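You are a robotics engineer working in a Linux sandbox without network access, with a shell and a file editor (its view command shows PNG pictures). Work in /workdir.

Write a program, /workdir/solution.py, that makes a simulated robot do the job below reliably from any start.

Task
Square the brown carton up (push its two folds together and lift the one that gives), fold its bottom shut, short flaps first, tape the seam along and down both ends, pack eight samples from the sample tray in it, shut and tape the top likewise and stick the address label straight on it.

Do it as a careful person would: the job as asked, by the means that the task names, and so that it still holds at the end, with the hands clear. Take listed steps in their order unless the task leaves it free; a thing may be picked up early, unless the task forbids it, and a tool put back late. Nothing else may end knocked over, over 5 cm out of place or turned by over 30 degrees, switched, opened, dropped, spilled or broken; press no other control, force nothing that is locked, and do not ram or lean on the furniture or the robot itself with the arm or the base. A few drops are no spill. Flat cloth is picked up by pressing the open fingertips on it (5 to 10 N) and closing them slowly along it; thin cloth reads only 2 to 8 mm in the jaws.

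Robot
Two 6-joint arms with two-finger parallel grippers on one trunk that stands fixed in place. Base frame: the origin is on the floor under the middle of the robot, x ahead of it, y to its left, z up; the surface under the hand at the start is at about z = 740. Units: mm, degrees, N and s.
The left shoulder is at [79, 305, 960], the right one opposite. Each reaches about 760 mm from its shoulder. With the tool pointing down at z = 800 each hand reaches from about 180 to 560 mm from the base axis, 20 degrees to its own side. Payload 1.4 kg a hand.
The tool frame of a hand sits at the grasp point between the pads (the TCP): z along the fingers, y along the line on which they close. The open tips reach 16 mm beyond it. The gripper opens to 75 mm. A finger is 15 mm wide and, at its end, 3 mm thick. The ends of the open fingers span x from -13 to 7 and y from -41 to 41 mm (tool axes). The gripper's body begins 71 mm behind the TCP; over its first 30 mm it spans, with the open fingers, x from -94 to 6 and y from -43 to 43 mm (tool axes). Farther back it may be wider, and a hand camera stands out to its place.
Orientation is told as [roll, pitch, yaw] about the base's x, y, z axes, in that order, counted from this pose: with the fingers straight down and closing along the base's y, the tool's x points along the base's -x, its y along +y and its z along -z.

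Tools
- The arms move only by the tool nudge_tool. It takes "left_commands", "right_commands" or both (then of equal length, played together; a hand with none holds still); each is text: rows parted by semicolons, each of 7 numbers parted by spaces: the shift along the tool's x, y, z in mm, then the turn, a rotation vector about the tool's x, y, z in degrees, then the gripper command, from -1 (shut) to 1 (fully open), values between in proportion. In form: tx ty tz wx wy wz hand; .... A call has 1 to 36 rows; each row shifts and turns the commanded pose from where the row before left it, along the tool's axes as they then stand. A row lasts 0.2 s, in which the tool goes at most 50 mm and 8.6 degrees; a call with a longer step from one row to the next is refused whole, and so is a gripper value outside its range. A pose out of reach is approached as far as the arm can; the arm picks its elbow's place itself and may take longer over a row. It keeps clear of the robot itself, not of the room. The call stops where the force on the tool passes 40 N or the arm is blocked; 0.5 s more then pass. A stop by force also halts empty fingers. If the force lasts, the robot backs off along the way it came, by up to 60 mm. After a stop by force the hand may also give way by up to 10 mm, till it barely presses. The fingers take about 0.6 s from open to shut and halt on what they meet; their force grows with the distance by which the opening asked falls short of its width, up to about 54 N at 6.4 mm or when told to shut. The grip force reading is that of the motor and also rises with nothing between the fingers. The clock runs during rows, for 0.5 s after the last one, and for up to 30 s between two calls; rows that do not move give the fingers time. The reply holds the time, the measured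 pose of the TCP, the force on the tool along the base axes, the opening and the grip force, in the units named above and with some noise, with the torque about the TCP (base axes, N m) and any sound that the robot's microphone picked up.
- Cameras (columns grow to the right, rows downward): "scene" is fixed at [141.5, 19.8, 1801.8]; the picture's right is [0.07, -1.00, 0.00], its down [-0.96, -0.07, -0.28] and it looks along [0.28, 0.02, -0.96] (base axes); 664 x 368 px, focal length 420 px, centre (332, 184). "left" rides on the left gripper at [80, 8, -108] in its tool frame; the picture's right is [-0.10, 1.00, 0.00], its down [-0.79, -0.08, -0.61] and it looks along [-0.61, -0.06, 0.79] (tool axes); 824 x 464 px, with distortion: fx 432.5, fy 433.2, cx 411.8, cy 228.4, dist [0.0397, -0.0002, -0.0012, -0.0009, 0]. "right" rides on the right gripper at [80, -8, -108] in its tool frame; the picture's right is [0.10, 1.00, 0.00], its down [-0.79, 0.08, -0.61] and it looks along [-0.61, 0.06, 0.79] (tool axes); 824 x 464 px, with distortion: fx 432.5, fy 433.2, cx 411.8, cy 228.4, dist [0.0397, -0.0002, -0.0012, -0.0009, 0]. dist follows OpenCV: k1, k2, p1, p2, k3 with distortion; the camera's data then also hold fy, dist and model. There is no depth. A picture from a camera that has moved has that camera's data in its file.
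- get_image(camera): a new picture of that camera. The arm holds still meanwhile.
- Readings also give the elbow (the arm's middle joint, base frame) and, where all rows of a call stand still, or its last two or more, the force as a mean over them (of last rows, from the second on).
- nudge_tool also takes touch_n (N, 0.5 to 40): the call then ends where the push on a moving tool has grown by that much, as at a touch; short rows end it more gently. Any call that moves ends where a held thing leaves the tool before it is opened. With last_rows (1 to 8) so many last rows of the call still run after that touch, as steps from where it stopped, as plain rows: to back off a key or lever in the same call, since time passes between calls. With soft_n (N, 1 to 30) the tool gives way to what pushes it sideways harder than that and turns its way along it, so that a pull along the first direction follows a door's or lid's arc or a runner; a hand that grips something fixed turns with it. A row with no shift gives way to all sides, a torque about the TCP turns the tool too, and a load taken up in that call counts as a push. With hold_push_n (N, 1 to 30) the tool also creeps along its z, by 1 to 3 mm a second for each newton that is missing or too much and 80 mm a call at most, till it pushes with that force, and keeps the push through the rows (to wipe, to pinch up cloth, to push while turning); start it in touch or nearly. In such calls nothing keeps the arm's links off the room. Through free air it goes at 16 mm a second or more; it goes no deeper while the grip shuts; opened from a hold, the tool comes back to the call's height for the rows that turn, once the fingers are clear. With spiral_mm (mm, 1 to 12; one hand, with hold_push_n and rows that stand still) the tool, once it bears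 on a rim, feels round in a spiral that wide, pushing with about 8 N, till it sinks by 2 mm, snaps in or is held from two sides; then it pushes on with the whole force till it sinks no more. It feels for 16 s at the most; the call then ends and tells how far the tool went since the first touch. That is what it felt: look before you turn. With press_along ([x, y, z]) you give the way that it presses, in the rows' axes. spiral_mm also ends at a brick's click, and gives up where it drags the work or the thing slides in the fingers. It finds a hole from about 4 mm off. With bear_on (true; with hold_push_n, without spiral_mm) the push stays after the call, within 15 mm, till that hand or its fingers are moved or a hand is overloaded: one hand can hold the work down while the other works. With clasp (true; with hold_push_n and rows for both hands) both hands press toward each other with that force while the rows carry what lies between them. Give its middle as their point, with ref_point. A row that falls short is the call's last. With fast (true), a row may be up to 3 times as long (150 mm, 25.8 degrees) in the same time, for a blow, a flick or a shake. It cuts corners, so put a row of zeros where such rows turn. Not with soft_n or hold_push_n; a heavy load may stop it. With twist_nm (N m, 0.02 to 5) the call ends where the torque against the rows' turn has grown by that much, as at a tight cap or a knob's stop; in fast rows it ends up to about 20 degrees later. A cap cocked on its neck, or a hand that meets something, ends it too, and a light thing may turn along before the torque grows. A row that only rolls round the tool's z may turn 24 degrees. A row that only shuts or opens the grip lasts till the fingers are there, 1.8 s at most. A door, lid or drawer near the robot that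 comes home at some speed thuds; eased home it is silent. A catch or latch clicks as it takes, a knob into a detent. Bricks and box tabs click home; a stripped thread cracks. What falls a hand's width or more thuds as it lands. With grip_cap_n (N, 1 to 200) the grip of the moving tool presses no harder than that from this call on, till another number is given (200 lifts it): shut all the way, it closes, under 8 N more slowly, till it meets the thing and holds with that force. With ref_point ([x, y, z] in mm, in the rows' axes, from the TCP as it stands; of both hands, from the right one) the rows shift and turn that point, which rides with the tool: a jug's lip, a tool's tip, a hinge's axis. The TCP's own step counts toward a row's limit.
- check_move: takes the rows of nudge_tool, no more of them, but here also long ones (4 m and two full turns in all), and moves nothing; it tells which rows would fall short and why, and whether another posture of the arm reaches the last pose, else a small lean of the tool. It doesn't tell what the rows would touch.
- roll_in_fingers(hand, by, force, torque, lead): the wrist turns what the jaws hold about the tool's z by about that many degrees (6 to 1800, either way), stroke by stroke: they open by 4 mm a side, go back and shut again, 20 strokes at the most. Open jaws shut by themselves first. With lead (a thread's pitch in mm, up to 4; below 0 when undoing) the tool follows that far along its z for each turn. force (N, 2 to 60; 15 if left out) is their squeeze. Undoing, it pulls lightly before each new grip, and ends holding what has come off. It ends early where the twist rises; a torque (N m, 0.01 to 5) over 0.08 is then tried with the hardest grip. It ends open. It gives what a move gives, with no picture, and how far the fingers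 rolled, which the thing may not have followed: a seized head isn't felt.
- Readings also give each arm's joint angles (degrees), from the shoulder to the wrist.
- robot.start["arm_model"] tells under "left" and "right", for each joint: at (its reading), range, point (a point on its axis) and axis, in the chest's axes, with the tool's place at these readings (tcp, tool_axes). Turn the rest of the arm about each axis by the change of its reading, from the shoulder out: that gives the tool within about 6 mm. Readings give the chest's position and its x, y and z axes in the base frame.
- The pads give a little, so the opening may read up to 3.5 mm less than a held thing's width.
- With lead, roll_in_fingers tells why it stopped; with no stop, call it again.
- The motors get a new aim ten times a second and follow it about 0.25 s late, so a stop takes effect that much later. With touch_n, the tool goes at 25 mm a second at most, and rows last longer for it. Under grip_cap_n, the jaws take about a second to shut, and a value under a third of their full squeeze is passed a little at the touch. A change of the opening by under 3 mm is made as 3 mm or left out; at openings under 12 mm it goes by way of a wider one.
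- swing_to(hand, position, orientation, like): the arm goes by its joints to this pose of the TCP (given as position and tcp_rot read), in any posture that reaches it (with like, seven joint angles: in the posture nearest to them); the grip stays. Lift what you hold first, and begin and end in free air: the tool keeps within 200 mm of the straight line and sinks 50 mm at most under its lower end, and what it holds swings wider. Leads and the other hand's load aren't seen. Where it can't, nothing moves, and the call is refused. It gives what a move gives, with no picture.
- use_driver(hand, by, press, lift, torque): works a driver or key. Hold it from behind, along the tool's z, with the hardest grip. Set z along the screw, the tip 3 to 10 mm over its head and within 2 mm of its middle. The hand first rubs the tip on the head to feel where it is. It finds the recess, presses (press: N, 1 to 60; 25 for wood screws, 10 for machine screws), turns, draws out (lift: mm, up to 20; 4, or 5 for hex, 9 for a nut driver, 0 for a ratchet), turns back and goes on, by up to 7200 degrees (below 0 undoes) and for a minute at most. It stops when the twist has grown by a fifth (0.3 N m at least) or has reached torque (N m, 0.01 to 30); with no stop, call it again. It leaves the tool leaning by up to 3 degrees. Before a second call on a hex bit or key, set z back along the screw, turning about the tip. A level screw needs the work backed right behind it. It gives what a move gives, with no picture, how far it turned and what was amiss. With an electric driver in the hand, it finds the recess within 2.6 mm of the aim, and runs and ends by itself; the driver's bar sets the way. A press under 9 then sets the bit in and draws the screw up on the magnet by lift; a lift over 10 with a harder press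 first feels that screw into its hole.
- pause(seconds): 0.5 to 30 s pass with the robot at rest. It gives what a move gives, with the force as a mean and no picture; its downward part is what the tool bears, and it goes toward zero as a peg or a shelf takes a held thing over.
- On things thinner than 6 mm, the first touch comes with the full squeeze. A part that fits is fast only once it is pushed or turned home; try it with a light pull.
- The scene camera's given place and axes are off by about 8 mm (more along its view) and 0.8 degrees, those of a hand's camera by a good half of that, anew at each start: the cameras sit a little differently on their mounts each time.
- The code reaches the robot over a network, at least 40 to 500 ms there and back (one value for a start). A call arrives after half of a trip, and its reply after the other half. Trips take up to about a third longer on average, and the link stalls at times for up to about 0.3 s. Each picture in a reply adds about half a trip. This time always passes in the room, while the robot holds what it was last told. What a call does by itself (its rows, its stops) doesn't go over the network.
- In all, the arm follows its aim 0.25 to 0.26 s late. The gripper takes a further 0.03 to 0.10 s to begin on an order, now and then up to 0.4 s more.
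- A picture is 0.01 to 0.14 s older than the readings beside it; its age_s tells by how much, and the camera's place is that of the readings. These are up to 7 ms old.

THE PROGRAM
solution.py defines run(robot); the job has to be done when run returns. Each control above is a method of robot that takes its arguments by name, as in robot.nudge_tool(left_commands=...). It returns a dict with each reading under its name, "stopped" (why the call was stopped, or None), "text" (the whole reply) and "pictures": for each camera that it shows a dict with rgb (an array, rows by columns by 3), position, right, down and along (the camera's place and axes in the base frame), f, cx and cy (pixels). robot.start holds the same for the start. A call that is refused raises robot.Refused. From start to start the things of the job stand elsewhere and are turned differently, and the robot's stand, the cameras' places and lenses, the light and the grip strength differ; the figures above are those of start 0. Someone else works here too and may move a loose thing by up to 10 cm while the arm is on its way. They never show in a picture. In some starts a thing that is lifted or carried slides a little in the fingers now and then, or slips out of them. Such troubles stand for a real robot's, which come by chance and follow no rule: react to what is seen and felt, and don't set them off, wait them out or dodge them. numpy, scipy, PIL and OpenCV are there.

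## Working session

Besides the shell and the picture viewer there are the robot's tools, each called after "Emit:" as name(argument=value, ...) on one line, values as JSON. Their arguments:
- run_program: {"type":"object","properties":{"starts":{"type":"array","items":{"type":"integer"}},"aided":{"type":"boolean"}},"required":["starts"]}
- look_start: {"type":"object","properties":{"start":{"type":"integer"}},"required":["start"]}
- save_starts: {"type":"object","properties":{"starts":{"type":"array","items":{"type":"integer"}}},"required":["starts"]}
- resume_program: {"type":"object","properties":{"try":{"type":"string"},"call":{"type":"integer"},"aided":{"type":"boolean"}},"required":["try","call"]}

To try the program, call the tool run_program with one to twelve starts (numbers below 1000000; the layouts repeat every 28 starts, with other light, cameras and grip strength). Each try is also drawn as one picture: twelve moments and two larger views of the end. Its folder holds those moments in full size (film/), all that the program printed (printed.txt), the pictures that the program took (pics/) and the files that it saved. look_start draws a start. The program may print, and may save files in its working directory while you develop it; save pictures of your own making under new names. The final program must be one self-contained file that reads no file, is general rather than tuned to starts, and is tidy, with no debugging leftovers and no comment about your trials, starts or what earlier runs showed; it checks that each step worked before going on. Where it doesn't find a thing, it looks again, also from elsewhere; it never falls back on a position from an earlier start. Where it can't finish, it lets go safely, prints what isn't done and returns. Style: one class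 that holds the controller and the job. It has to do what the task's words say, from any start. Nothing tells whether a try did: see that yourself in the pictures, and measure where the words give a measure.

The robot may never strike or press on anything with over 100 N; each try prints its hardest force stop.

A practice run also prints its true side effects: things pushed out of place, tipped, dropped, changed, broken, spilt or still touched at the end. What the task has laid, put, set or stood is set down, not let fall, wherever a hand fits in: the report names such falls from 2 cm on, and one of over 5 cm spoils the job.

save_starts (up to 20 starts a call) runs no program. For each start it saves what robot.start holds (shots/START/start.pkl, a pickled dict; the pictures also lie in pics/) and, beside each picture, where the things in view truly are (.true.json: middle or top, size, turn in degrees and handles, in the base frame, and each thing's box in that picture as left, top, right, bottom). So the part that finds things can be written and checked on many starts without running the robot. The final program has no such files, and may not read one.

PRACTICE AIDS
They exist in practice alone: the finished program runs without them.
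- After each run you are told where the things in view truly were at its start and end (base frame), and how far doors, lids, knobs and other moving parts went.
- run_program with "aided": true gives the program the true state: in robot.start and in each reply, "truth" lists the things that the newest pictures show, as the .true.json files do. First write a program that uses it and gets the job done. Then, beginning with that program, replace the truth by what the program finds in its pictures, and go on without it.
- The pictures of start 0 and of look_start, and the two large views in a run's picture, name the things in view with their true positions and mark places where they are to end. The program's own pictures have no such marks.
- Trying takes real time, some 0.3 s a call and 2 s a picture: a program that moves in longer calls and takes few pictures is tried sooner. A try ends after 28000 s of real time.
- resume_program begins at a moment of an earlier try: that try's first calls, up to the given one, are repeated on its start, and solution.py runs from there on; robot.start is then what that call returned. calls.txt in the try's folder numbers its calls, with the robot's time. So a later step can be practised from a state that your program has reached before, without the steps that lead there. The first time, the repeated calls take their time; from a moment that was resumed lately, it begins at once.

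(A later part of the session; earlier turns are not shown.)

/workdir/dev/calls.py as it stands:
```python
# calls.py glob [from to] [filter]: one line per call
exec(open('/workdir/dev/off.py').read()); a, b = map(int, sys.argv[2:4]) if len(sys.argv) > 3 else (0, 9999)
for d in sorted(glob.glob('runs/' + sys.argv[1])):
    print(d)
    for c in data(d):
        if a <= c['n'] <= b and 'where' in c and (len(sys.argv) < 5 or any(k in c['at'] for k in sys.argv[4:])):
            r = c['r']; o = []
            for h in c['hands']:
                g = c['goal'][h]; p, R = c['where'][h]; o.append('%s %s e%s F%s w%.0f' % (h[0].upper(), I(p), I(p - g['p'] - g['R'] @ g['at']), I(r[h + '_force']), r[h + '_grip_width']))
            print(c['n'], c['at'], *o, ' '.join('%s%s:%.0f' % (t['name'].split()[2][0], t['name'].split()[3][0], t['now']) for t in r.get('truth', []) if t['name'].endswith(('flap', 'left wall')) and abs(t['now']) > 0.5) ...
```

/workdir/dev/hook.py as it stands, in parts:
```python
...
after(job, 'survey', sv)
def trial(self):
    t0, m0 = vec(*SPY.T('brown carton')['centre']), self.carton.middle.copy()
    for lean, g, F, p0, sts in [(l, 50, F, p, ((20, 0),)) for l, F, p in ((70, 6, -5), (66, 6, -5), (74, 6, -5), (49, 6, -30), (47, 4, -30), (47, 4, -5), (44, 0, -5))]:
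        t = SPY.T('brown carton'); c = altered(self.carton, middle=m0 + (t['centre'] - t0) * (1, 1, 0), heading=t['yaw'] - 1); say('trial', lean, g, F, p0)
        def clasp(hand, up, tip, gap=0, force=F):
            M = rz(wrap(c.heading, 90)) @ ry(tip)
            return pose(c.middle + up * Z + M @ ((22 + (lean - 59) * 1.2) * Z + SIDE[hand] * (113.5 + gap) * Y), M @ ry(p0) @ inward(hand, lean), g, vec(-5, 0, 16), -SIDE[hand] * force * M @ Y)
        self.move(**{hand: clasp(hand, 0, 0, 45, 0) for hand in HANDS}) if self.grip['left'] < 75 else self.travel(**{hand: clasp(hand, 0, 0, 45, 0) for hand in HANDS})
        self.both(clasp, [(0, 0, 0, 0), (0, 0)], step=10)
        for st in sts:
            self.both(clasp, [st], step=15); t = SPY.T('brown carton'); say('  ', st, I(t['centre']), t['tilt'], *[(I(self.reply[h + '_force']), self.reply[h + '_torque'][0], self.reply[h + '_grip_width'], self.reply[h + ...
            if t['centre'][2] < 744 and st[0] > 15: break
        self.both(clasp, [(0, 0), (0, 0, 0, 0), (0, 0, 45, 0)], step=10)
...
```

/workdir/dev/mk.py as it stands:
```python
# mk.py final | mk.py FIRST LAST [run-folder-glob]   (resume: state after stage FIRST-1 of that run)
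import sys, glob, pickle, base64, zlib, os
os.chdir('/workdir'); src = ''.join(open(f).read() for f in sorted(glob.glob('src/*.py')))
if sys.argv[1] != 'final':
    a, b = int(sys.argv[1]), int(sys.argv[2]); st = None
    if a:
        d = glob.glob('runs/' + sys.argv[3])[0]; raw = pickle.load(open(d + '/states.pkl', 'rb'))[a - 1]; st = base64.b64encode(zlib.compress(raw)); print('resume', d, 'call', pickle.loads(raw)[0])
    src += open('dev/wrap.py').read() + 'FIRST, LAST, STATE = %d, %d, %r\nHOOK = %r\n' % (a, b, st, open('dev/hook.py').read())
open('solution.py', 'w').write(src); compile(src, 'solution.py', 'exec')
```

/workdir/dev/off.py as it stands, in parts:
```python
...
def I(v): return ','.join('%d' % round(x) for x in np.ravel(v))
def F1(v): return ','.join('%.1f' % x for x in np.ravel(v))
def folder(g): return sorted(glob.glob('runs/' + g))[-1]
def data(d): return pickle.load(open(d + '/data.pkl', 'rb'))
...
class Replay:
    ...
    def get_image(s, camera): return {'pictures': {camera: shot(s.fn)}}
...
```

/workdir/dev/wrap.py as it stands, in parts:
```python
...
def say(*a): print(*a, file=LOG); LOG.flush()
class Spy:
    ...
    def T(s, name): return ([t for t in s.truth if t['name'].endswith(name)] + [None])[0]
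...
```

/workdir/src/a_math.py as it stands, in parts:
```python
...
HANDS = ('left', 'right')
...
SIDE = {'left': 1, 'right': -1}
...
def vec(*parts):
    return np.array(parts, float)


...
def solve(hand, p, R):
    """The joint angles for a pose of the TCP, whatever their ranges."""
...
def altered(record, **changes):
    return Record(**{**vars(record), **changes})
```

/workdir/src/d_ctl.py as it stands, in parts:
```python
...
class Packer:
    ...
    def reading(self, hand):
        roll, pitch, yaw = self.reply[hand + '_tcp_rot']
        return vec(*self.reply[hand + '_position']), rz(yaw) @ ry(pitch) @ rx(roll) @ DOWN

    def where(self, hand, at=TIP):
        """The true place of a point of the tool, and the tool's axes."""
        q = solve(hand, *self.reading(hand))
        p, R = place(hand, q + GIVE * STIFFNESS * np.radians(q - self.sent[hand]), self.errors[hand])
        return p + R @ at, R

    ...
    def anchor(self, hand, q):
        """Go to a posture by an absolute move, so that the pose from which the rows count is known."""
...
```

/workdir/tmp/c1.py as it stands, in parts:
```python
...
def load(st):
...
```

```bash
cd /workdir && cat runs/065*/log.txt | cut -c1-170; python dev/calls.py '064_start25' 72 77; python dev/calls.py '064_start7' 79 84;  python dev/calls.py '064_start2' 72 77
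```

```text
== 2 stand #87 t175
trial 59 50 6 -30
   (8, 0) 454,-74,742 0 ('0,7,-1', 0.09, 50.0, 0.1) ('1,-8,-2', 0.0, 50.0, 0.1) 
   (18, 0) 454,-74,742 0 ('1,7,-2', 0.07, 50.0, 0.1) ('1,-7,-1', -0.01, 50.0, 0.1) 
trial 59 50 6 -62
   (20, 0) 453,-76,757 1 ('1,6,-3', 0.0, 50.0, 0.0) ('1,-6,-3', 0.06, 50.0, 0.8) 
   (40, 0) 453,-75,776 1 ('2,7,-2', 0.01, 50.0, 0.0) ('0,-7,-2', 0.05, 50.0, 0.8) 
   (60, 0) 453,-75,797 1 ('1,7,-3', 0.01, 50.0, 0.1) ('0,-7,-2', 0.06, 50.0, 0.2) 
trial 59 50 6 -30
   (10, 0) 457,-76,742 0 ('0,7,-1', 0.08, 50.0, 0.0) ('-1,-5,0', -0.07, 50.0, 0.1) 
   (22, 5) 457,-76,742 0 ('0,6,-2', 0.07, 50.0, 0.1) ('0,-6,-2', -0.02, 50.0, 0.0) 
trial 59 50 6 -50
   (10, 0) 459,-75,742 0 ('1,6,-2', 0.07, 50.0, 0.0) ('0,-5,-1', -0.03, 50.0, 0.1) 
   (22, -5) 459,-76,742 0 ('1,6,-2', -0.07, 50.0, 0.1) ('2,-8,-2', 0.03, 50.0, 0.0) 
trial 70 50 6 -62
   (22, 5) 449,-78,761 6 ('-1,5,-2', 0.02, 50.0, 0.5) ('0,-4,-2', -0.05, 50.0, 0.1) 
   (35, 12) 440,-78,774 13 ('0,6,-3', 0.04, 50.0, 0.2) ('0,-5,-2', 0.01, 50.0, 0.4) 
   (50, 20) 431,-80,793 21 ('0,6,-2', 0.04, 50.0, 0.6) ('0,-4,-1', -0.02, 50.0, 0.6) 
   (62, 30) 419,-80,809 30 ('-1,6,-1', 0.09, 50.0, 0.1) ('-3,-3,-1', -0.05, 50.0, 0.7) 
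== done #115 t228
runs/064_start25
72 both:577 L 439,113,743 e-1,0,4 F2,1,11 w0 R 434,-266,742 e-2,9,3 F0,4,8 w0 lw:2 
73 squeeze:788 L 438,114,746 e-2,1,0 F-2,0,-1 w0 R 433,-273,750 e-3,1,-1 F2,-1,-1 w0 lw:2 
74 both:577 L 443,75,760 e4,-29,15 F-1,0,0 w0 R 433,-235,766 e-2,31,12 F2,0,0 w0 lw:2 
75 both:577 L 444,45,777 e5,-59,32 F-1,0,0 w0 R 432,-207,786 e-4,58,27 F-2,0,0 w0 lw:2 
76 both:577 L 443,45,776 e3,-59,31 F3,-1,-1 w0 R 432,-205,797 e-4,58,26 F3,-2,-1 w0 lw:2 
77 both:577 L 444,58,770 e4,-46,25 F3,-1,-1 w0 R 434,-213,813 e-2,44,16 F2,0,-1 w0 lw:2 
runs/064_start7
79 both:577 L 444,207,742 e0,1,3 F-2,2,12 w0 R 433,-176,743 e7,5,4 F0,2,4 w0 lw:2 
80 squeeze:788 L 444,206,743 e0,0,-2 F2,1,-1 w0 R 430,-176,755 e4,5,3 F3,1,-1 w0 lw:2 
81 both:577 L 440,169,754 e-3,-28,11 F-1,0,1 w0 R 433,-140,771 e7,33,17 F1,0,-1 w0 lw:2 
82 both:577 L 437,141,771 e-6,-56,27 F0,0,0 w0 R 436,-112,793 e10,60,34 F-1,0,0 w0 lw:2 
83 both:577 L 438,141,773 e-6,-57,29 F-1,0,0 w0 R 436,-110,804 e10,60,32 F0,0,-1 w0 lw:2 
84 both:577 L 440,152,766 e-3,-45,22 F-3,0,1 w0 R 437,-117,822 e10,46,25 F-2,-1,0 w0 lw:2 
runs/064_start2
72 both:577 L 445,185,743 e-1,-1,4 F-1,1,13 w0 R 443,-203,743 e-1,-1,4 F-2,-1,13 w0 lw:2 
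73 squeeze:788 L 443,186,745 e-2,-1,0 F1,0,0 w0 R 445,-201,749 e0,1,-3 F0,-1,0 w0 lw:2 
74 both:577 L 445,175,746 e0,-3,1 F3,8,2 w0 R 444,-191,754 e0,2,-1 F-1,-9,-1 w0 lw:2 
75 both:577 L 443,174,746 e-2,-4,1 F4,18,0 w0 R 443,-190,757 e-1,2,-2 F-1,-18,0 w0 lw:4 
76 both:577 L 443,173,745 e-2,-4,1 F-2,18,-1 w0 R 443,-189,770 e-1,1,-3 F-1,-19,0 w0 lw:9 
77 both:577 L 445,176,746 e0,-2,1 F1,13,-1 w0 R 444,-182,795 e0,1,-3 F0,-13,1 w0 lw:19 
```

```bash
cd /workdir; python - <<'E'
import re
s=open('/workdir/dev/hook.py').read()
s=re.sub(r"for lean, g, F, p0, sts in .*\n", "for lean, g, F, p0, sts in [(l, 50, F, p, ((20, 0),)) for l, F, p in ((70, 6, -5), (66, 6, -5), (74, 6, -5), (49, 6, -30), (47, 4, -30), (47, 4, -5), (44, 0, -5))]:\n", s)
s=s.replace("(22 + (lean - 59) * 1.5)","(22 + (lean - 59) * 1.2)")
open('/workdir/dev/hook.py','w').write(s)
E
python dev/mk.py 2 2 '056_start22'; python - <<'E'
exec(open('/workdir/dev/off.py').read())
for run,n in (('064_start25',72),('064_start7',79),('064_start2',72),('056_start16',72),('056_start22',72)):
  e=pickle.loads(pickle.load(open(folder(run)+'/states.pkl','rb'))[0])[1]['errors']
  print(run); [print('  ',F1(e[h])) for h in HANDS]
  for c in data(folder(run)):
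    if c['n'] in (n,n+1): print('  ',c['n'], *[(F1(c['where'][h][0]), c['r'][h+'_force'][2]) for h in HANDS], [I(t['centre']) for t in c['r']['truth'] if t['name']=='brown carton'])
E
```

```text
resume runs/056_start22 call 87
064_start25
   -0.4,-0.1,-0.3,1.0,-1.1,1.5,-4.7,3.9,-1.0,0.0,-0.5,-1.1,0.0,7.8,0.2,-0.2,-0.2,-0.2
   -0.9,0.2,-0.1,1.6,-3.5,-1.2,-0.7,-3.2,-1.5,0.1,-1.0,-2.9,-2.2,4.0,0.2,-0.4,-0.3,0.1
   72 ('438.8,113.5,742.9', 10.7) ('433.7,-266.5,742.0', 7.7) ['458,-6,742']
   73 ('438.3,114.1,745.6', -0.7) ('432.8,-273.5,750.3', -1.2) ['458,-6,742']
064_start7
   0.5,0.1,0.4,-4.5,-0.5,1.8,-14.5,-0.6,3.5,-0.0,-0.9,-5.1,-1.8,4.1,-0.3,-0.2,-0.1,0.1
   -0.6,0.1,0.5,2.2,-0.4,0.9,6.5,-5.9,-1.8,0.1,-1.0,3.5,-2.4,6.9,-0.0,0.0,-0.1,0.1
   79 ('443.5,207.2,741.9', 12.1) ('432.5,-175.8,742.5', 4.2) ['450,93,742']
   80 ('443.7,206.4,742.8', -1.1) ('429.7,-176.5,755.0', -1.1) ['450,93,742']
064_start2
   0.7,-0.1,0.2,-2.2,2.6,3.1,-5.8,1.2,0.1,-0.1,-0.9,1.5,5.5,-9.1,0.1,-0.1,-0.2,-0.0
   0.4,-0.4,0.8,-1.9,1.4,-1.4,-0.9,1.8,2.7,0.1,-0.6,-2.2,0.8,5.7,0.1,0.2,0.2,-0.0
   72 ('444.5,185.4,742.9', 13.4) ('443.4,-202.9,742.8', 13.1) ['454,68,742']
   73 ('443.0,185.6,745.4', -0.2) ('444.7,-201.0,748.5', -0.5) ['454,68,742']
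056_start16
   -0.7,-0.4,0.9,2.6,-0.4,1.1,6.9,2.2,-2.0,-0.3,-0.9,2.0,-1.5,-2.0,0.2,-0.3,-0.4,0.0
   -0.2,-0.3,-0.1,-0.3,-1.6,0.4,-7.0,-1.9,-0.8,0.2,-0.5,0.7,-0.7,-5.7,0.5,0.0,0.0,-0.0
   72 ('444.3,297.5,741.9', 15.7) ('455.4,-92.3,742.4', 13.2) ['469,175,742']
   73 ('445.2,297.3,742.9', -0.4) ('453.9,-91.5,748.3', -0.7) ['469,175,742']
056_start22
   0.4,-0.4,0.6,0.3,-0.7,1.5,-6.9,1.5,-0.5,0.0,-0.7,0.1,-0.7,-2.3,0.1,0.5,0.4,0.1
   -0.6,-0.4,-0.2,5.8,0.5,-2.7,7.1,-0.2,-4.5,0.0,-0.1,-2.1,2.7,5.0,-0.0,0.0,0.0,0.1
   72 ('428.7,111.1,742.6', 12.4) ('430.3,-278.9,740.7', 9.2) ['453,-2,742']
   73 ('427.5,110.5,744.1', 0.3) ('428.8,-278.5,747.7', -1.3) ['453,-2,742']
```

Emit:
resume_program(try="056_start22", call=87, aided=true)

```text
start 22: the program ran to its end; ended at 231 s after 28 calls; force stops 0; side effects: none; picture: runs/066_start22/film.png
truly, at the start (base frame, mm): brown carton middle [409.0, 0.0, 742.0], turned -80.0 degrees; sample middle [466.0, 299.0, 768.0], turned -114.0 degrees; brown carton inside top [360.0, -8.0, 818.0], turned -80.0 degrees; sample middle [294.0, 258.0, 768.0], turned -110.0 degrees; sample middle [391.0, 319.0, 768.0], turned -103.0 degrees; sample middle [315.0, 339.0, 768.0], turned -117.0 degrees; sample middle [369.0, 238.0, 768.0], turned -96.0 degrees; sample middle [520.0, 198.0, 768.0], turned -93.0 degrees; sample middle [444.0, 218.0, 768.0], turned -107.0 degrees; sample middle [541.0, 279.0, 768.0], turned -100.0 degrees; address label middle [385.0, -514.0, 820.0], turned -90.0 degrees; brown carton front bottom flap middle [316.0, -16.0, 742.0], turned to 0.0 degrees (shut 90.0, open 0.0); brown carton left bottom flap middle [314.0, 19.0, 748.0], turned to 0.0 degrees (shut 90.0, open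 0.0); sample tray middle [417.0, 268.0, 746.0], turned -105.0 degrees; brown carton back bottom flap middle [342.0, -164.0, 751.0], turned to 0.0 degrees (shut 90.0, open 0.0); brown carton left wall middle [403.0, 35.0, 748.0], turned to 2.0 degrees (shut 90.0, open 0.0)
truly, at the end (base frame, mm): brown carton middle [454.0, -60.0, 742.0], turned -91.0 degrees; sample middle [466.0, 299.0, 768.0], turned -114.0 degrees; sample middle [294.0, 258.0, 768.0], turned -110.0 degrees; sample middle [391.0, 319.0, 768.0], turned -103.0 degrees; sample middle [315.0, 339.0, 768.0], turned -117.0 degrees; sample middle [444.0, 218.0, 768.0], turned -107.0 degrees; sample middle [541.0, 279.0, 768.0], turned -100.0 degrees; address label middle [385.0, -514.0, 820.0], turned -90.0 degrees; brown carton left wall middle [457.0, 50.0, 819.0], turned to 89.0 degrees (shut 90.0, open 0.0); brown carton right wall middle [451.0, -173.0, 819.0], turned to 89.0 degrees (shut 90.0, open 0.0); brown carton left bottom flap middle [367.0, 52.0, 819.0], turned to 1.3 degrees (shut 90.0, open 0.0); brown carton right bottom flap middle [362.0, -170.0, 818.0], turned to 1.3 degrees (shut 90.0, open 0.0); brown carton right top flap middle [541.0, -176.0, 818.0], turned to -0.0 degrees (shut 90.0, open 0.0); brown carton left top flap middle [547.0, 47.0, 819.0], turned to 1.3 degrees (shut 90.0, open 0.0); red tape gun middle [383.0, -383.0, 774.0], turned 14.0 degrees; brown carton back wall middle [454.0, -63.0, 895.0], turned to 91.0 degrees (shut 90.0, open 0.0)
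truly, parts that move: brown carton front bottom flap turns from 90 (shut) to 0 (open) degrees: 0 at the start, 0 to 0 on the way, 0 at the end; brown carton left bottom flap turns from 90 (shut) to 0 (open) degrees: 0 at the start, 0 to 3.2 on the way, 1.3 at the end; brown carton back bottom flap turns from 90 (shut) to 0 (open) degrees: 0 at the start, 0 to 0 on the way, 0 at the end; brown carton left wall turns from 90 (shut) to 0 (open) degrees: 2 at the start, 2 to 89.6 on the way, 89 at the end; brown carton right bottom flap turns from 90 (shut) to 0 (open) degrees: -0 at the start, -0 to 3.4 on the way, 1.3 at the end; brown carton back wall turns from 90 (shut) to 0 (open) degrees: 91 at the start, 91 to 91 on the way, 91 at the end; brown carton right wall turns from 90 (shut) to 0 (open) degrees: 89 at the start, 84.4 to 89.6 on the way, 89 at the end; brown carton left top flap turns from 90 (shut) to 0 (open) degrees: 1.3 at the start, 1.3 to 1.3 on the way, 1.3 at the end
done
```

```bash
cd /workdir && cat runs/066*/log.txt | cut -c1-170
```

```text
== 2 stand #87 t175
trial 70 50 6 -5
   (20, 0) 454,-72,742 0 ('0,7,-1', 0.0, 50.0, 0.1) ('-1,-7,-2', 0.04, 50.0, 0.1) 
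trial 66 50 6 -5
   (20, 0) 455,-69,742 0 ('0,6,-1', -0.04, 50.0, 0.0) ('0,-5,-2', 0.01, 50.0, 0.1) 
trial 74 50 6 -5
   (20, 0) 455,-58,753 3 ('0,5,-1', -0.07, 50.0, 0.1) ('0,-6,-2', -0.05, 50.0, 0.0) 
trial 49 50 6 -30
   (20, 0) 457,-60,742 0 ('0,7,-1', 0.04, 50.0, 0.0) ('-2,-6,0', -0.04, 50.0, 0.0) 
trial 47 50 4 -30
   (20, 0) 452,-60,742 0 ('0,6,0', 0.0, 50.0, 0.0) ('0,-6,-1', 0.06, 50.0, 0.0) 
trial 47 50 4 -5
   (20, 0) 454,-60,742 0 ('0,4,-1', 0.03, 50.0, 0.1) ('0,-6,-1', -0.07, 50.0, 0.3) 
trial 44 50 0 -5
   (20, 0) 454,-60,742 0 ('0,2,-2', 0.01, 50.0, 0.1) ('0,-2,-2', 0.02, 50.0, 0.1) 
== done #115 t230
```

```bash
cd /workdir; python - <<'E'
import re
s=open('/workdir/dev/hook.py').read()
s=re.sub(r"for lean, g, F, p0, sts in .*\n", "for lean, g, F, p0, sts in [(l, g, F, p, ((20, 0),)) for l, g, F, p in ((47, 48.75, 13, -30), (44, 50, 12, -30), (40, 50, 6, -30), (47, 50, 25, -30), (59, 75, 8, -30), (59, 30, 8, -30), (59, 8, 5, -30), (59, 60, 28, -30))]:\n", s)
s=s.replace("(22 + (lean - 59) * 1.2)","(30 + (lean - 59) * 1.2)")
open('/workdir/dev/hook.py','w').write(s)
E
python dev/mk.py 2 2 '056_start22'; head -c 1500 runs/052*/log.txt
```

```text
resume runs/056_start22 call 87
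164 430,-42,921 -161.0 ('405,30,871', -161.0, 90) F -10,30,10 6,-28,5
165 458,-26,921 -178.0 ('455,50,871', -178.0, 90) F 1,-1,-1 0,0,1
166 466,-28,921 179.0 ('468,48,872', 179.0, 90) F 0,22,2 0,-23,2
167 496,-30,953 175.0 ('459,45,915', 175.0, 86) F -3,16,-2 -3,-15,1
169 None None ('460,44,858', 52.0, 87) F -4,15,-2 -4,-15,0
170 None None ('460,45,855', 39.0, 88) F -3,15,7 -1,-18,7
171 None None ('458,49,854', -85.0, 93) F 2,0,0 0,0,0
174 None None ('458,49,854', -86.0, 93) F 1,0,1 1,-1,2
175 None None ('465,50,854', -81.0, 91) F -1,12,-1 0,-13,0
176 None None ('459,49,882', 0.0, 91) F -2,11,-1 -2,-9,0
178 None None ('466,48,805', 0.0, 90) F -4,9,0 -4,-9,0
179 None None ('461,48,797', 0.0, 90) F 0,10,1 -4,-10,3
180 None None ('460,47,797', 0.0, 90) F 2,-1,-2 -1,0,0
```

Emit:
resume_program(try="056_start22", call=87, aided=true)

```text
start 22: the program ran to its end; ended at 198 s after 13 calls; force stops 1, the hardest at 46 N; side effects: fs carton back bottom is still touched; fs carton right bottom is still touched; picture: runs/067_start22/film.png
truly, at the start (base frame, mm): brown carton middle [409.0, 0.0, 742.0], turned -80.0 degrees; sample middle [466.0, 299.0, 768.0], turned -114.0 degrees; brown carton inside top [360.0, -8.0, 818.0], turned -80.0 degrees; sample middle [294.0, 258.0, 768.0], turned -110.0 degrees; sample middle [391.0, 319.0, 768.0], turned -103.0 degrees; sample middle [315.0, 339.0, 768.0], turned -117.0 degrees; sample middle [369.0, 238.0, 768.0], turned -96.0 degrees; sample middle [520.0, 198.0, 768.0], turned -93.0 degrees; sample middle [444.0, 218.0, 768.0], turned -107.0 degrees; sample middle [541.0, 279.0, 768.0], turned -100.0 degrees; address label middle [385.0, -514.0, 820.0], turned -90.0 degrees;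 brown carton front bottom flap middle [316.0, -16.0, 742.0], turned to 0.0 degrees (shut 90.0, open 0.0); brown carton left bottom flap middle [314.0, 19.0, 748.0], turned to 0.0 degrees (shut 90.0, open 0.0); sample tray middle [417.0, 268.0, 746.0], turned -105.0 degrees; brown carton back bottom flap middle [342.0, -164.0, 751.0], turned to 0.0 degrees (shut 90.0, open 0.0); brown carton left wall middle [403.0, 35.0, 748.0], turned to 2.0 degrees (shut 90.0, open 0.0)
truly, at the end (base frame, mm): brown carton middle [461.0, -77.0, 742.0], turned -92.0 degrees; sample middle [466.0, 299.0, 768.0], turned -114.0 degrees; sample middle [294.0, 258.0, 768.0], turned -110.0 degrees; sample middle [391.0, 319.0, 768.0], turned -103.0 degrees; sample middle [315.0, 339.0, 768.0], turned -117.0 degrees; sample middle [369.0, 238.0, 768.0], turned -96.0 degrees; sample middle [520.0, 198.0, 768.0], turned -93.0 degrees; sample middle [444.0, 218.0, 768.0], turned -107.0 degrees; sample middle [541.0, 279.0, 768.0], turned -100.0 degrees; address label middle [385.0, -514.0, 820.0], turned -90.0 degrees; brown carton left wall middle [464.0, 35.0, 819.0], turned to 89.9 degrees (shut 90.0, open 0.0); brown carton right wall middle [455.0, -189.0, 819.0], turned to 89.9 degrees (shut 90.0, open 0.0); brown carton left bottom flap middle [374.0, 36.0, 818.0], turned to 3.0 degrees (shut 90.0, open 0.0); brown carton right bottom flap middle [366.0, -182.0, 818.0], turned to 5.6 degrees (shut 90.0, open 0.0); brown carton left top flap middle [554.0, 30.0, 820.0], turned to 1.3 degrees (shut 90.0, open 0.0); brown carton right top flap middle [545.0, -192.0, 820.0], turned to -0.0 degrees (shut 90.0, open 0.0)
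truly, parts that move: brown carton front bottom flap turns from 90 (shut) to 0 (open) degrees: 0 at the start, 0 to 0 on the way, 0 at the end; brown carton left bottom flap turns from 90 (shut) to 0 (open) degrees: 0 at the start, 0 to 6.1 on the way, 3 at the end; brown carton back bottom flap turns from 90 (shut) to 0 (open) degrees: 0 at the start, 0 to 0 on the way, 0 at the end; brown carton left wall turns from 90 (shut) to 0 (open) degrees: 2 at the start, 2 to 90 on the way, 89.9 at the end; brown carton right bottom flap turns from 90 (shut) to 0 (open) degrees: -0 at the start, -0 to 5.6 on the way, 5.6 at the end; brown carton back wall turns from 90 (shut) to 0 (open) degrees: 91 at the start, 91 to 91 on the way, 91 at the end; brown carton right wall turns from 90 (shut) to 0 (open) degrees: 89 at the start, 89 to 90 on the way, 89.9 at the end; brown carton left top flap turns from 90 (shut) to 0 (open) degrees: 1.3 at the start, 1.3 to 1.3 on the way, 1.3 at the end
FAIL #97 RuntimeError('stopped in row 7 (left hand): the force on the tool passed its limit at 46 N (the readings are from after the stop); the commanded pose is now the measured one') [('trial', 29), ('both', 577), ('move', 568), ('play', 556)]
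```

```bash
cd /workdir && cat runs/067*/log.txt | cut -c1-170
```

```text
== 2 stand #87 t175
trial 47 48.75 13 -30
   (20, 0) 456,-75,742 0 ('0,14,-2', 0.13, 49.0, 0.1) ('-1,-15,-2', -0.04, 49.0, 0.1) 
trial 44 50 12 -30
   (20, 0) 458,-77,742 0 ('1,14,-1', 0.02, 49.0, 0.0) ('0,-13,-2', 0.01, 49.0, 0.1) 
trial 40 50 6 -30
FAIL #97 RuntimeError('stopped in row 7 (left hand): the force on the tool passed its limit at 46 N (the readings are from after the stop); the commanded pose is now the 
```

```bash
cd /workdir && cat > solution.py <<'E'
def run(robot):
    r = robot.get_image(camera='scene')
    print([(t['name'], t.get('centre'), t.get('tilt')) for t in r['truth'] if t['name'] == 'brown carton'])
E
sed -n 28,42p runs/024*/calls.txt | cut -c1-330
```

```text
28 48.8 s get_image
29 54.8 s nudge_tool
30 56.3 s nudge_tool
31 56.5 s get_image
32 58.4 s nudge_tool
33 62.3 s nudge_tool
34 64.0 s nudge_tool
35 69.5 s nudge_tool
36 69.7 s get_image
37 71.1 s nudge_tool
38 72.8 s nudge_tool
39 73.0 s get_image
40 73.3 s get_image
41 73.6 s get_image
```

Emit:
resume_program(try="024_start25", call=35, aided=true)

```text
start 25: the program ran to its end; ended at 70 s after 1 calls; force stops 0; side effects: fs carton right is still touched; fs carton left is still touched; fs carton back is still touched; fs carton left bottom is still touched; fs carton back bottom is still touched; fs carton right bottom is still touched; picture: runs/068_start25/film.png
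truly, at the start (base frame, mm): brown carton middle [400.0, -1.0, 742.0], turned -90.0 degrees; sample middle [501.0, 221.0, 768.0], turned 72.0 degrees; brown carton inside top [350.0, -1.0, 818.0], turned -90.0 degrees; sample middle [457.0, 327.0, 768.0], turned 68.0 degrees; sample middle [383.0, 354.0, 768.0], turned 82.0 degrees; sample middle [575.0, 195.0, 768.0], turned 58.0 degrees; sample middle [355.0, 275.0, 768.0], turned 75.0 degrees; sample middle [428.0, 248.0, 768.0], turned 61.0 degrees; sample middle [530.0, 300.0, 768.0], turned 79.0 degrees; sample middle [603.0, 274.0, 768.0], turned 65.0 degrees; address label middle [435.0, -514.0, 820.0], turned -90.0 degrees; brown carton front bottom flap middle [306.0, -1.0, 742.0], turned to 0.0 degrees (shut 90.0, open 0.0); brown carton left bottom flap middle [310.0, 34.0, 748.0], turned to 0.0 degrees (shut 90.0, open 0.0); brown carton back bottom flap middle [306.0, -151.0, 751.0], turned to 0.0 degrees (shut 90.0, open 0.0); brown carton left wall middle [400.0, 34.0, 748.0], turned to 2.0 degrees (shut 90.0, open 0.0); sample tray middle [479.0, 274.0, 746.0], turned 70.0 degrees
truly, at the end (base frame, mm): brown carton middle [319.0, -30.0, 911.0], turned -89.0 degrees; sample middle [501.0, 221.0, 768.0], turned 72.0 degrees; brown carton inside top [395.0, -28.0, 961.0], turned -89.0 degrees; sample middle [457.0, 327.0, 768.0], turned 68.0 degrees; sample middle [383.0, 354.0, 768.0], turned 82.0 degrees; sample middle [575.0, 195.0, 768.0], turned 58.0 degrees; sample middle [355.0, 275.0, 768.0], turned 75.0 degrees; sample middle [428.0, 248.0, 768.0], turned 61.0 degrees; sample middle [530.0, 300.0, 768.0], turned 79.0 degrees; sample middle [603.0, 274.0, 768.0], turned 65.0 degrees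; address label middle [435.0, -514.0, 820.0], turned -90.0 degrees; brown carton left wall middle [394.0, 80.0, 910.0], turned to 87.3 degrees (shut 90.0, open 0.0); brown carton right wall middle [397.0, -144.0, 913.0], turned to 87.3 degrees (shut 90.0, open 0.0); brown carton right top flap middle [397.0, -145.0, 823.0], turned to -0.0 degrees (shut 90.0, open 0.0); brown carton left top flap middle [394.0, 78.0, 820.0], turned to 1.3 degrees (shut 90.0, open 0.0); brown carton left bottom flap middle [393.0, 73.0, 999.0], turned to 12.6 degrees (shut 90.0, open 0.0)
truly, parts that move: brown carton front bottom flap turns from 90 (shut) to 0 (open) degrees: 0 at the start, 0 to 0 on the way, 0 at the end; brown carton left bottom flap turns from 90 (shut) to 0 (open) degrees: 0 at the start, 0 to 12.6 on the way, 12.6 at the end; brown carton back bottom flap turns from 90 (shut) to 0 (open) degrees: 0 at the start, 0 to 0 on the way, 0 at the end; brown carton left wall turns from 90 (shut) to 0 (open) degrees: 2 at the start, 2 to 102.8 on the way, 87.3 at the end; brown carton back wall turns from 90 (shut) to 0 (open) degrees: 178 at the start, 45 to 178 on the way, 92.7 at the end; brown carton back top flap turns from 90 (shut) to 0 (open) degrees: 0 at the start, 0 to 0 on the way, 0 at the end; brown carton left top flap turns from 90 (shut) to 0 (open) degrees: 0 at the start, 0 to 4.1 on the way, 1.3 at the end; brown carton front top flap turns from 90 (shut) to 0 (open) degrees: 0 at the start, 0 to 0.1 on the way, 0.1 at the end
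[('brown carton', [319.0, -30.0, 911.0], 90)]
```

```bash
cd /workdir && python - <<'E'
import re,pickle,os
exec(open('/workdir/dev/off.py').read())
n,st=pickle.loads(pickle.load(open('runs/064_start25/states.pkl','rb'))[0])
os.makedirs('runs/x024',exist_ok=True); pickle.dump({1:pickle.dumps((33,st))},open('runs/x024/states.pkl','wb'))
s=open('/workdir/dev/hook.py').read()
s=re.sub(r"for lean, g, F, p0, sts in .*\n", "for lean, g, F, p0, sts in ((59, 50, 6, -30, ((20, 0),)), (59, 50, 8, -62, ((22, 5), (35, 12), (62, 30))), (47, 49, 7, -66, ((22, 5), (35, 12), (50, 20), (62, 30), (75, 50), (62, 30)))):\n", s)
s=s.replace("(30 + (lean - 59) * 1.2)","(22 + (lean - 59) * 0.8)")
open('/workdir/dev/hook22.py','w').write(s)
s=s.replace("def trial(self):\n", """def trial(self):
    self.reply = SPY.start; self.grip = dict(left=49, right=49)
    for h in HANDS: p, R = self.reading(h); self.anchor(h, solve(h, p + 20 * SIDE[h] * Y + 10 * Z, R))
    SPY.get_image(camera='scene'); t = SPY.T('brown carton'); self.carton = altered(self.carton, corner=86, middle=vec(*t['centre']) + vec(-9, -5, 77)); say(self.carton.middle, self.where('left')[0], self.where('right')[0])
""")
open('/workdir/dev/hook.py','w').write(s)
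E
python dev/mk.py 2 2 x024
```

```text
resume runs/x024 call 33
```

Emit:
resume_program(try="024_start25", call=33, aided=true)

```text
start 25: the program ran to its end; ended at 100 s after 22 calls; force stops 0; side effects: none; picture: runs/069_start25/film.png
truly, at the start (base frame, mm): brown carton middle [400.0, -1.0, 742.0], turned -90.0 degrees; sample middle [501.0, 221.0, 768.0], turned 72.0 degrees; brown carton inside top [350.0, -1.0, 818.0], turned -90.0 degrees; sample middle [457.0, 327.0, 768.0], turned 68.0 degrees; sample middle [383.0, 354.0, 768.0], turned 82.0 degrees; sample middle [575.0, 195.0, 768.0], turned 58.0 degrees; sample middle [355.0, 275.0, 768.0], turned 75.0 degrees; sample middle [428.0, 248.0, 768.0], turned 61.0 degrees; sample middle [530.0, 300.0, 768.0], turned 79.0 degrees; sample middle [603.0, 274.0, 768.0], turned 65.0 degrees; address label middle [435.0, -514.0, 820.0], turned -90.0 degrees; brown carton front bottom flap middle [306.0, -1.0, 742.0], turned to 0.0 degrees (shut 90.0, open 0.0); brown carton left bottom flap middle [310.0, 34.0, 748.0], turned to 0.0 degrees (shut 90.0, open 0.0); brown carton back bottom flap middle [306.0, -151.0, 751.0], turned to 0.0 degrees (shut 90.0, open 0.0); brown carton left wall middle [400.0, 34.0, 748.0], turned to 2.0 degrees (shut 90.0, open 0.0); sample tray middle [479.0, 274.0, 746.0], turned 70.0 degrees
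truly, at the end (base frame, mm): brown carton middle [465.0, 0.0, 742.0], turned -86.0 degrees; sample middle [501.0, 221.0, 768.0], turned 72.0 degrees; brown carton inside top [415.0, -3.0, 818.0], turned -86.0 degrees; sample middle [457.0, 327.0, 768.0], turned 68.0 degrees; sample middle [383.0, 354.0, 768.0], turned 82.0 degrees; sample middle [575.0, 195.0, 768.0], turned 58.0 degrees; sample middle [355.0, 275.0, 768.0], turned 75.0 degrees; sample middle [428.0, 248.0, 768.0], turned 61.0 degrees; sample middle [530.0, 300.0, 768.0], turned 79.0 degrees; sample middle [603.0, 274.0, 768.0], turned 65.0 degrees; address label middle [435.0, -514.0, 820.0], turned -90.0 degrees; brown carton right wall middle [473.0, -121.0, 818.0], turned to 82.5 degrees (shut 90.0, open 0.0); brown carton left wall middle [458.0, 102.0, 818.0], turned to 82.5 degrees (shut 90.0, open 0.0); brown carton right bottom flap middle [383.0, -126.0, 818.0], turned to 1.4 degrees (shut 90.0, open 0.0); brown carton left bottom flap middle [369.0, 95.0, 818.0], turned to 1.3 degrees (shut 90.0, open 0.0); brown carton right top flap middle [562.0, -115.0, 818.0], turned to -0.0 degrees (shut 90.0, open 0.0)
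truly, parts that move: brown carton front bottom flap turns from 90 (shut) to 0 (open) degrees: 0 at the start, 0 to 0 on the way, 0 at the end; brown carton left bottom flap turns from 90 (shut) to 0 (open) degrees: 0 at the start, 0 to 10.4 on the way, 1.3 at the end; brown carton back bottom flap turns from 90 (shut) to 0 (open) degrees: 0 at the start, 0 to 0 on the way, 0 at the end; brown carton left wall turns from 90 (shut) to 0 (open) degrees: 2 at the start, 2 to 102.8 on the way, 82.5 at the end; brown carton back wall turns from 90 (shut) to 0 (open) degrees: 178 at the start, 45 to 178 on the way, 120.7 at the end; brown carton back top flap turns from 90 (shut) to 0 (open) degrees: 0 at the start, 0 to 0 on the way, 0 at the end; brown carton left top flap turns from 90 (shut) to 0 (open) degrees: 0 at the start, 0 to 4.1 on the way, 1.2 at the end; brown carton front top flap turns from 90 (shut) to 0 (open) degrees: 0 at the start, 0 to 0 on the way, 0 at the end
done
```

```bash
cd /workdir && cat runs/069*/log.txt | cut -c1-170; cp dev/hook22.py dev/hook.py; python dev/mk.py 2 2 056_start22
```

```text
== 2 stand #33 t95
[445. -57. 819.] [476.7  95.2 837.9] [ 484.4 -209.6  839.8]
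trial 59 50 6 -30
   (20, 0) 458,-44,767 13 ('1,3,-1', 0.02, 48.8, 0.1) ('0,-3,-1', 0.07, 48.4, 0.1) 
trial 59 50 8 -62
   (22, 5) 448,-35,759 6 ('-1,7,-3', -0.04, 48.8, 0.4) ('0,-9,-2', 0.05, 48.4, 0.4) 
   (35, 12) 453,-27,779 20 ('-1,2,-2', 0.05, 48.8, 0.1) ('0,-2,-2', -0.01, 48.4, 0.1) 
   (62, 30) 449,-18,783 22 ('-1,2,-2', 0.03, 48.8, 0.0) ('-1,-1,-1', 0.01, 48.4, 0.0) 
trial 47 49 7 -66
   (22, 5) 454,-2,757 7 ('0,8,-3', -0.13, 48.1, 0.1) ('0,-8,-2', 0.18, 48.4, 0.1) 
   (35, 12) 446,-2,772 14 ('0,7,-1', -0.13, 48.1, 0.0) ('1,-8,-3', 0.16, 48.4, 0.3) 
   (50, 20) 436,-2,789 22 ('-1,8,-1', -0.09, 48.1, 0.0) ('0,-8,-2', 0.1, 48.4, 0.3) 
   (62, 30) 425,-3,808 31 ('-1,7,-2', -0.08, 48.1, 0.1) ('1,-7,-2', 0.09, 48.4, 0.1) 
   (75, 50) 411,-4,839 48 ('-2,9,-1', -0.08, 48.1, 0.0) ('-2,-8,-1', 0.1, 48.4, 0.3) 
   (62, 30) 417,-3,810 33 ('1,10,0', -0.11, 48.1, 0.3) ('3,-9,0', 0.08, 48.4, 0.0) 
== done #55 t100
resume runs/056_start22 call 87
```

Emit:
resume_program(try="056_start22", call=87, aided=true)

```text
start 22: the program ran to its end; ended at 213 s after 19 calls; force stops 0; side effects: none; picture: runs/070_start22/film.png
truly, at the start (base frame, mm): brown carton middle [409.0, 0.0, 742.0], turned -80.0 degrees; sample middle [466.0, 299.0, 768.0], turned -114.0 degrees; brown carton inside top [360.0, -8.0, 818.0], turned -80.0 degrees; sample middle [294.0, 258.0, 768.0], turned -110.0 degrees; sample middle [391.0, 319.0, 768.0], turned -103.0 degrees; sample middle [315.0, 339.0, 768.0], turned -117.0 degrees; sample middle [369.0, 238.0, 768.0], turned -96.0 degrees; sample middle [520.0, 198.0, 768.0], turned -93.0 degrees; sample middle [444.0, 218.0, 768.0], turned -107.0 degrees; sample middle [541.0, 279.0, 768.0], turned -100.0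 degrees; address label middle [385.0, -514.0, 820.0], turned -90.0 degrees; brown carton front bottom flap middle [316.0, -16.0, 742.0], turned to 0.0 degrees (shut 90.0, open 0.0); brown carton left bottom flap middle [314.0, 19.0, 748.0], turned to 0.0 degrees (shut 90.0, open 0.0); sample tray middle [417.0, 268.0, 746.0], turned -105.0 degrees; brown carton back bottom flap middle [342.0, -164.0, 751.0], turned to 0.0 degrees (shut 90.0, open 0.0); brown carton left wall middle [403.0, 35.0, 748.0], turned to 2.0 degrees (shut 90.0, open 0.0)
truly, at the end (base frame, mm): brown carton middle [457.0, -45.0, 742.0], turned -93.0 degrees; sample middle [466.0, 299.0, 768.0], turned -114.0 degrees; sample middle [391.0, 319.0, 768.0], turned -103.0 degrees; sample middle [315.0, 339.0, 768.0], turned -117.0 degrees; sample middle [520.0, 198.0, 768.0], turned -93.0 degrees; sample middle [444.0, 218.0, 768.0], turned -107.0 degrees; sample middle [541.0, 279.0, 768.0], turned -100.0 degrees; address label middle [385.0, -514.0, 820.0], turned -90.0 degrees; brown carton right wall middle [452.0, -158.0, 819.0], turned to 89.0 degrees (shut 90.0, open 0.0); brown carton left wall middle [463.0, 66.0, 819.0], turned to 89.0 degrees (shut 90.0, open 0.0); brown carton right bottom flap middle [362.0, -153.0, 818.0], turned to 1.4 degrees (shut 90.0, open 0.0); brown carton left bottom flap middle [373.0, 69.0, 819.0], turned to 1.3 degrees (shut 90.0, open 0.0); brown carton right top flap middle [542.0, -162.0, 818.0], turned to -0.0 degrees (shut 90.0, open 0.0); brown carton left top flap middle [553.0, 60.0, 819.0], turned to 1.3 degrees (shut 90.0, open 0.0); red tape gun middle [376.0, -368.0, 774.0], turned 0.0 degrees; sample tray middle [417.0, 268.0, 746.0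], turned -105.0 degrees
truly, parts that move: brown carton front bottom flap turns from 90 (shut) to 0 (open) degrees: 0 at the start, 0 to 0 on the way, 0 at the end; brown carton left bottom flap turns from 90 (shut) to 0 (open) degrees: 0 at the start, 0 to 9.5 on the way, 1.3 at the end; brown carton back bottom flap turns from 90 (shut) to 0 (open) degrees: 0 at the start, 0 to 0 on the way, 0 at the end; brown carton left wall turns from 90 (shut) to 0 (open) degrees: 2 at the start, 2 to 90.8 on the way, 89 at the end; brown carton right bottom flap turns from 90 (shut) to 0 (open) degrees: -0 at the start, -0 to 8.2 on the way, 1.4 at the end; brown carton back wall turns from 90 (shut) to 0 (open) degrees: 91 at the start, 91 to 120.3 on the way, 120.3 at the end; brown carton right wall turns from 90 (shut) to 0 (open) degrees: 89 at the start, 59.7 to 90.8 on the way, 89 at the end; brown carton left top flap turns from 90 (shut) to 0 (open) degrees: 1.3 at the start, 1.3 to 1.3 on the way, 1.3 at the end
done
```

```bash
cd /workdir && cat runs/070*/log.txt | cut -c1-170
```

```text
== 2 stand #87 t175
trial 59 50 6 -30
   (20, 0) 454,-73,742 0 ('0,7,-2', 0.07, 50.0, 0.1) ('-1,-8,-2', 0.02, 50.0, 0.1) 
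trial 59 50 8 -62
   (22, 5) 446,-75,758 6 ('0,8,-2', -0.02, 50.0, 0.0) ('0,-7,-3', 0.05, 50.0, 0.9) 
   (35, 12) 454,-67,776 18 ('-1,2,0', 0.11, 50.0, 0.0) ('0,-2,-2', 0.03, 50.0, 0.1) 
   (62, 30) 451,-56,781 21 ('0,1,0', 0.03, 50.0, 0.1) ('-2,0,0', 0.02, 50.0, 0.0) 
trial 47 49 7 -66
   (22, 5) 450,-44,756 7 ('0,8,-2', -0.13, 50.0, 0.1) ('0,-8,-3', 0.1, 50.0, 0.0) 
   (35, 12) 441,-44,771 13 ('0,7,-2', -0.16, 50.0, 0.4) ('0,-7,-2', 0.09, 50.0, 0.1) 
   (50, 20) 431,-43,788 21 ('0,9,-1', -0.12, 50.0, 0.2) ('-1,-8,-1', 0.09, 50.0, 0.0) 
   (62, 30) 419,-43,807 31 ('0,8,-2', -0.17, 50.0, 0.2) ('0,-9,0', 0.14, 50.0, 0.2) 
   (75, 50) 405,-42,838 48 ('-4,8,-2', -0.12, 50.0, 0.1) ('-3,-7,-1', 0.13, 50.0, 0.2) 
   (62, 30) 409,-42,811 34 ('4,8,-1', -0.14, 50.0, 0.1) ('2,-9,0', 0.1, 50.0, 0.7) 
== done #106 t213
```

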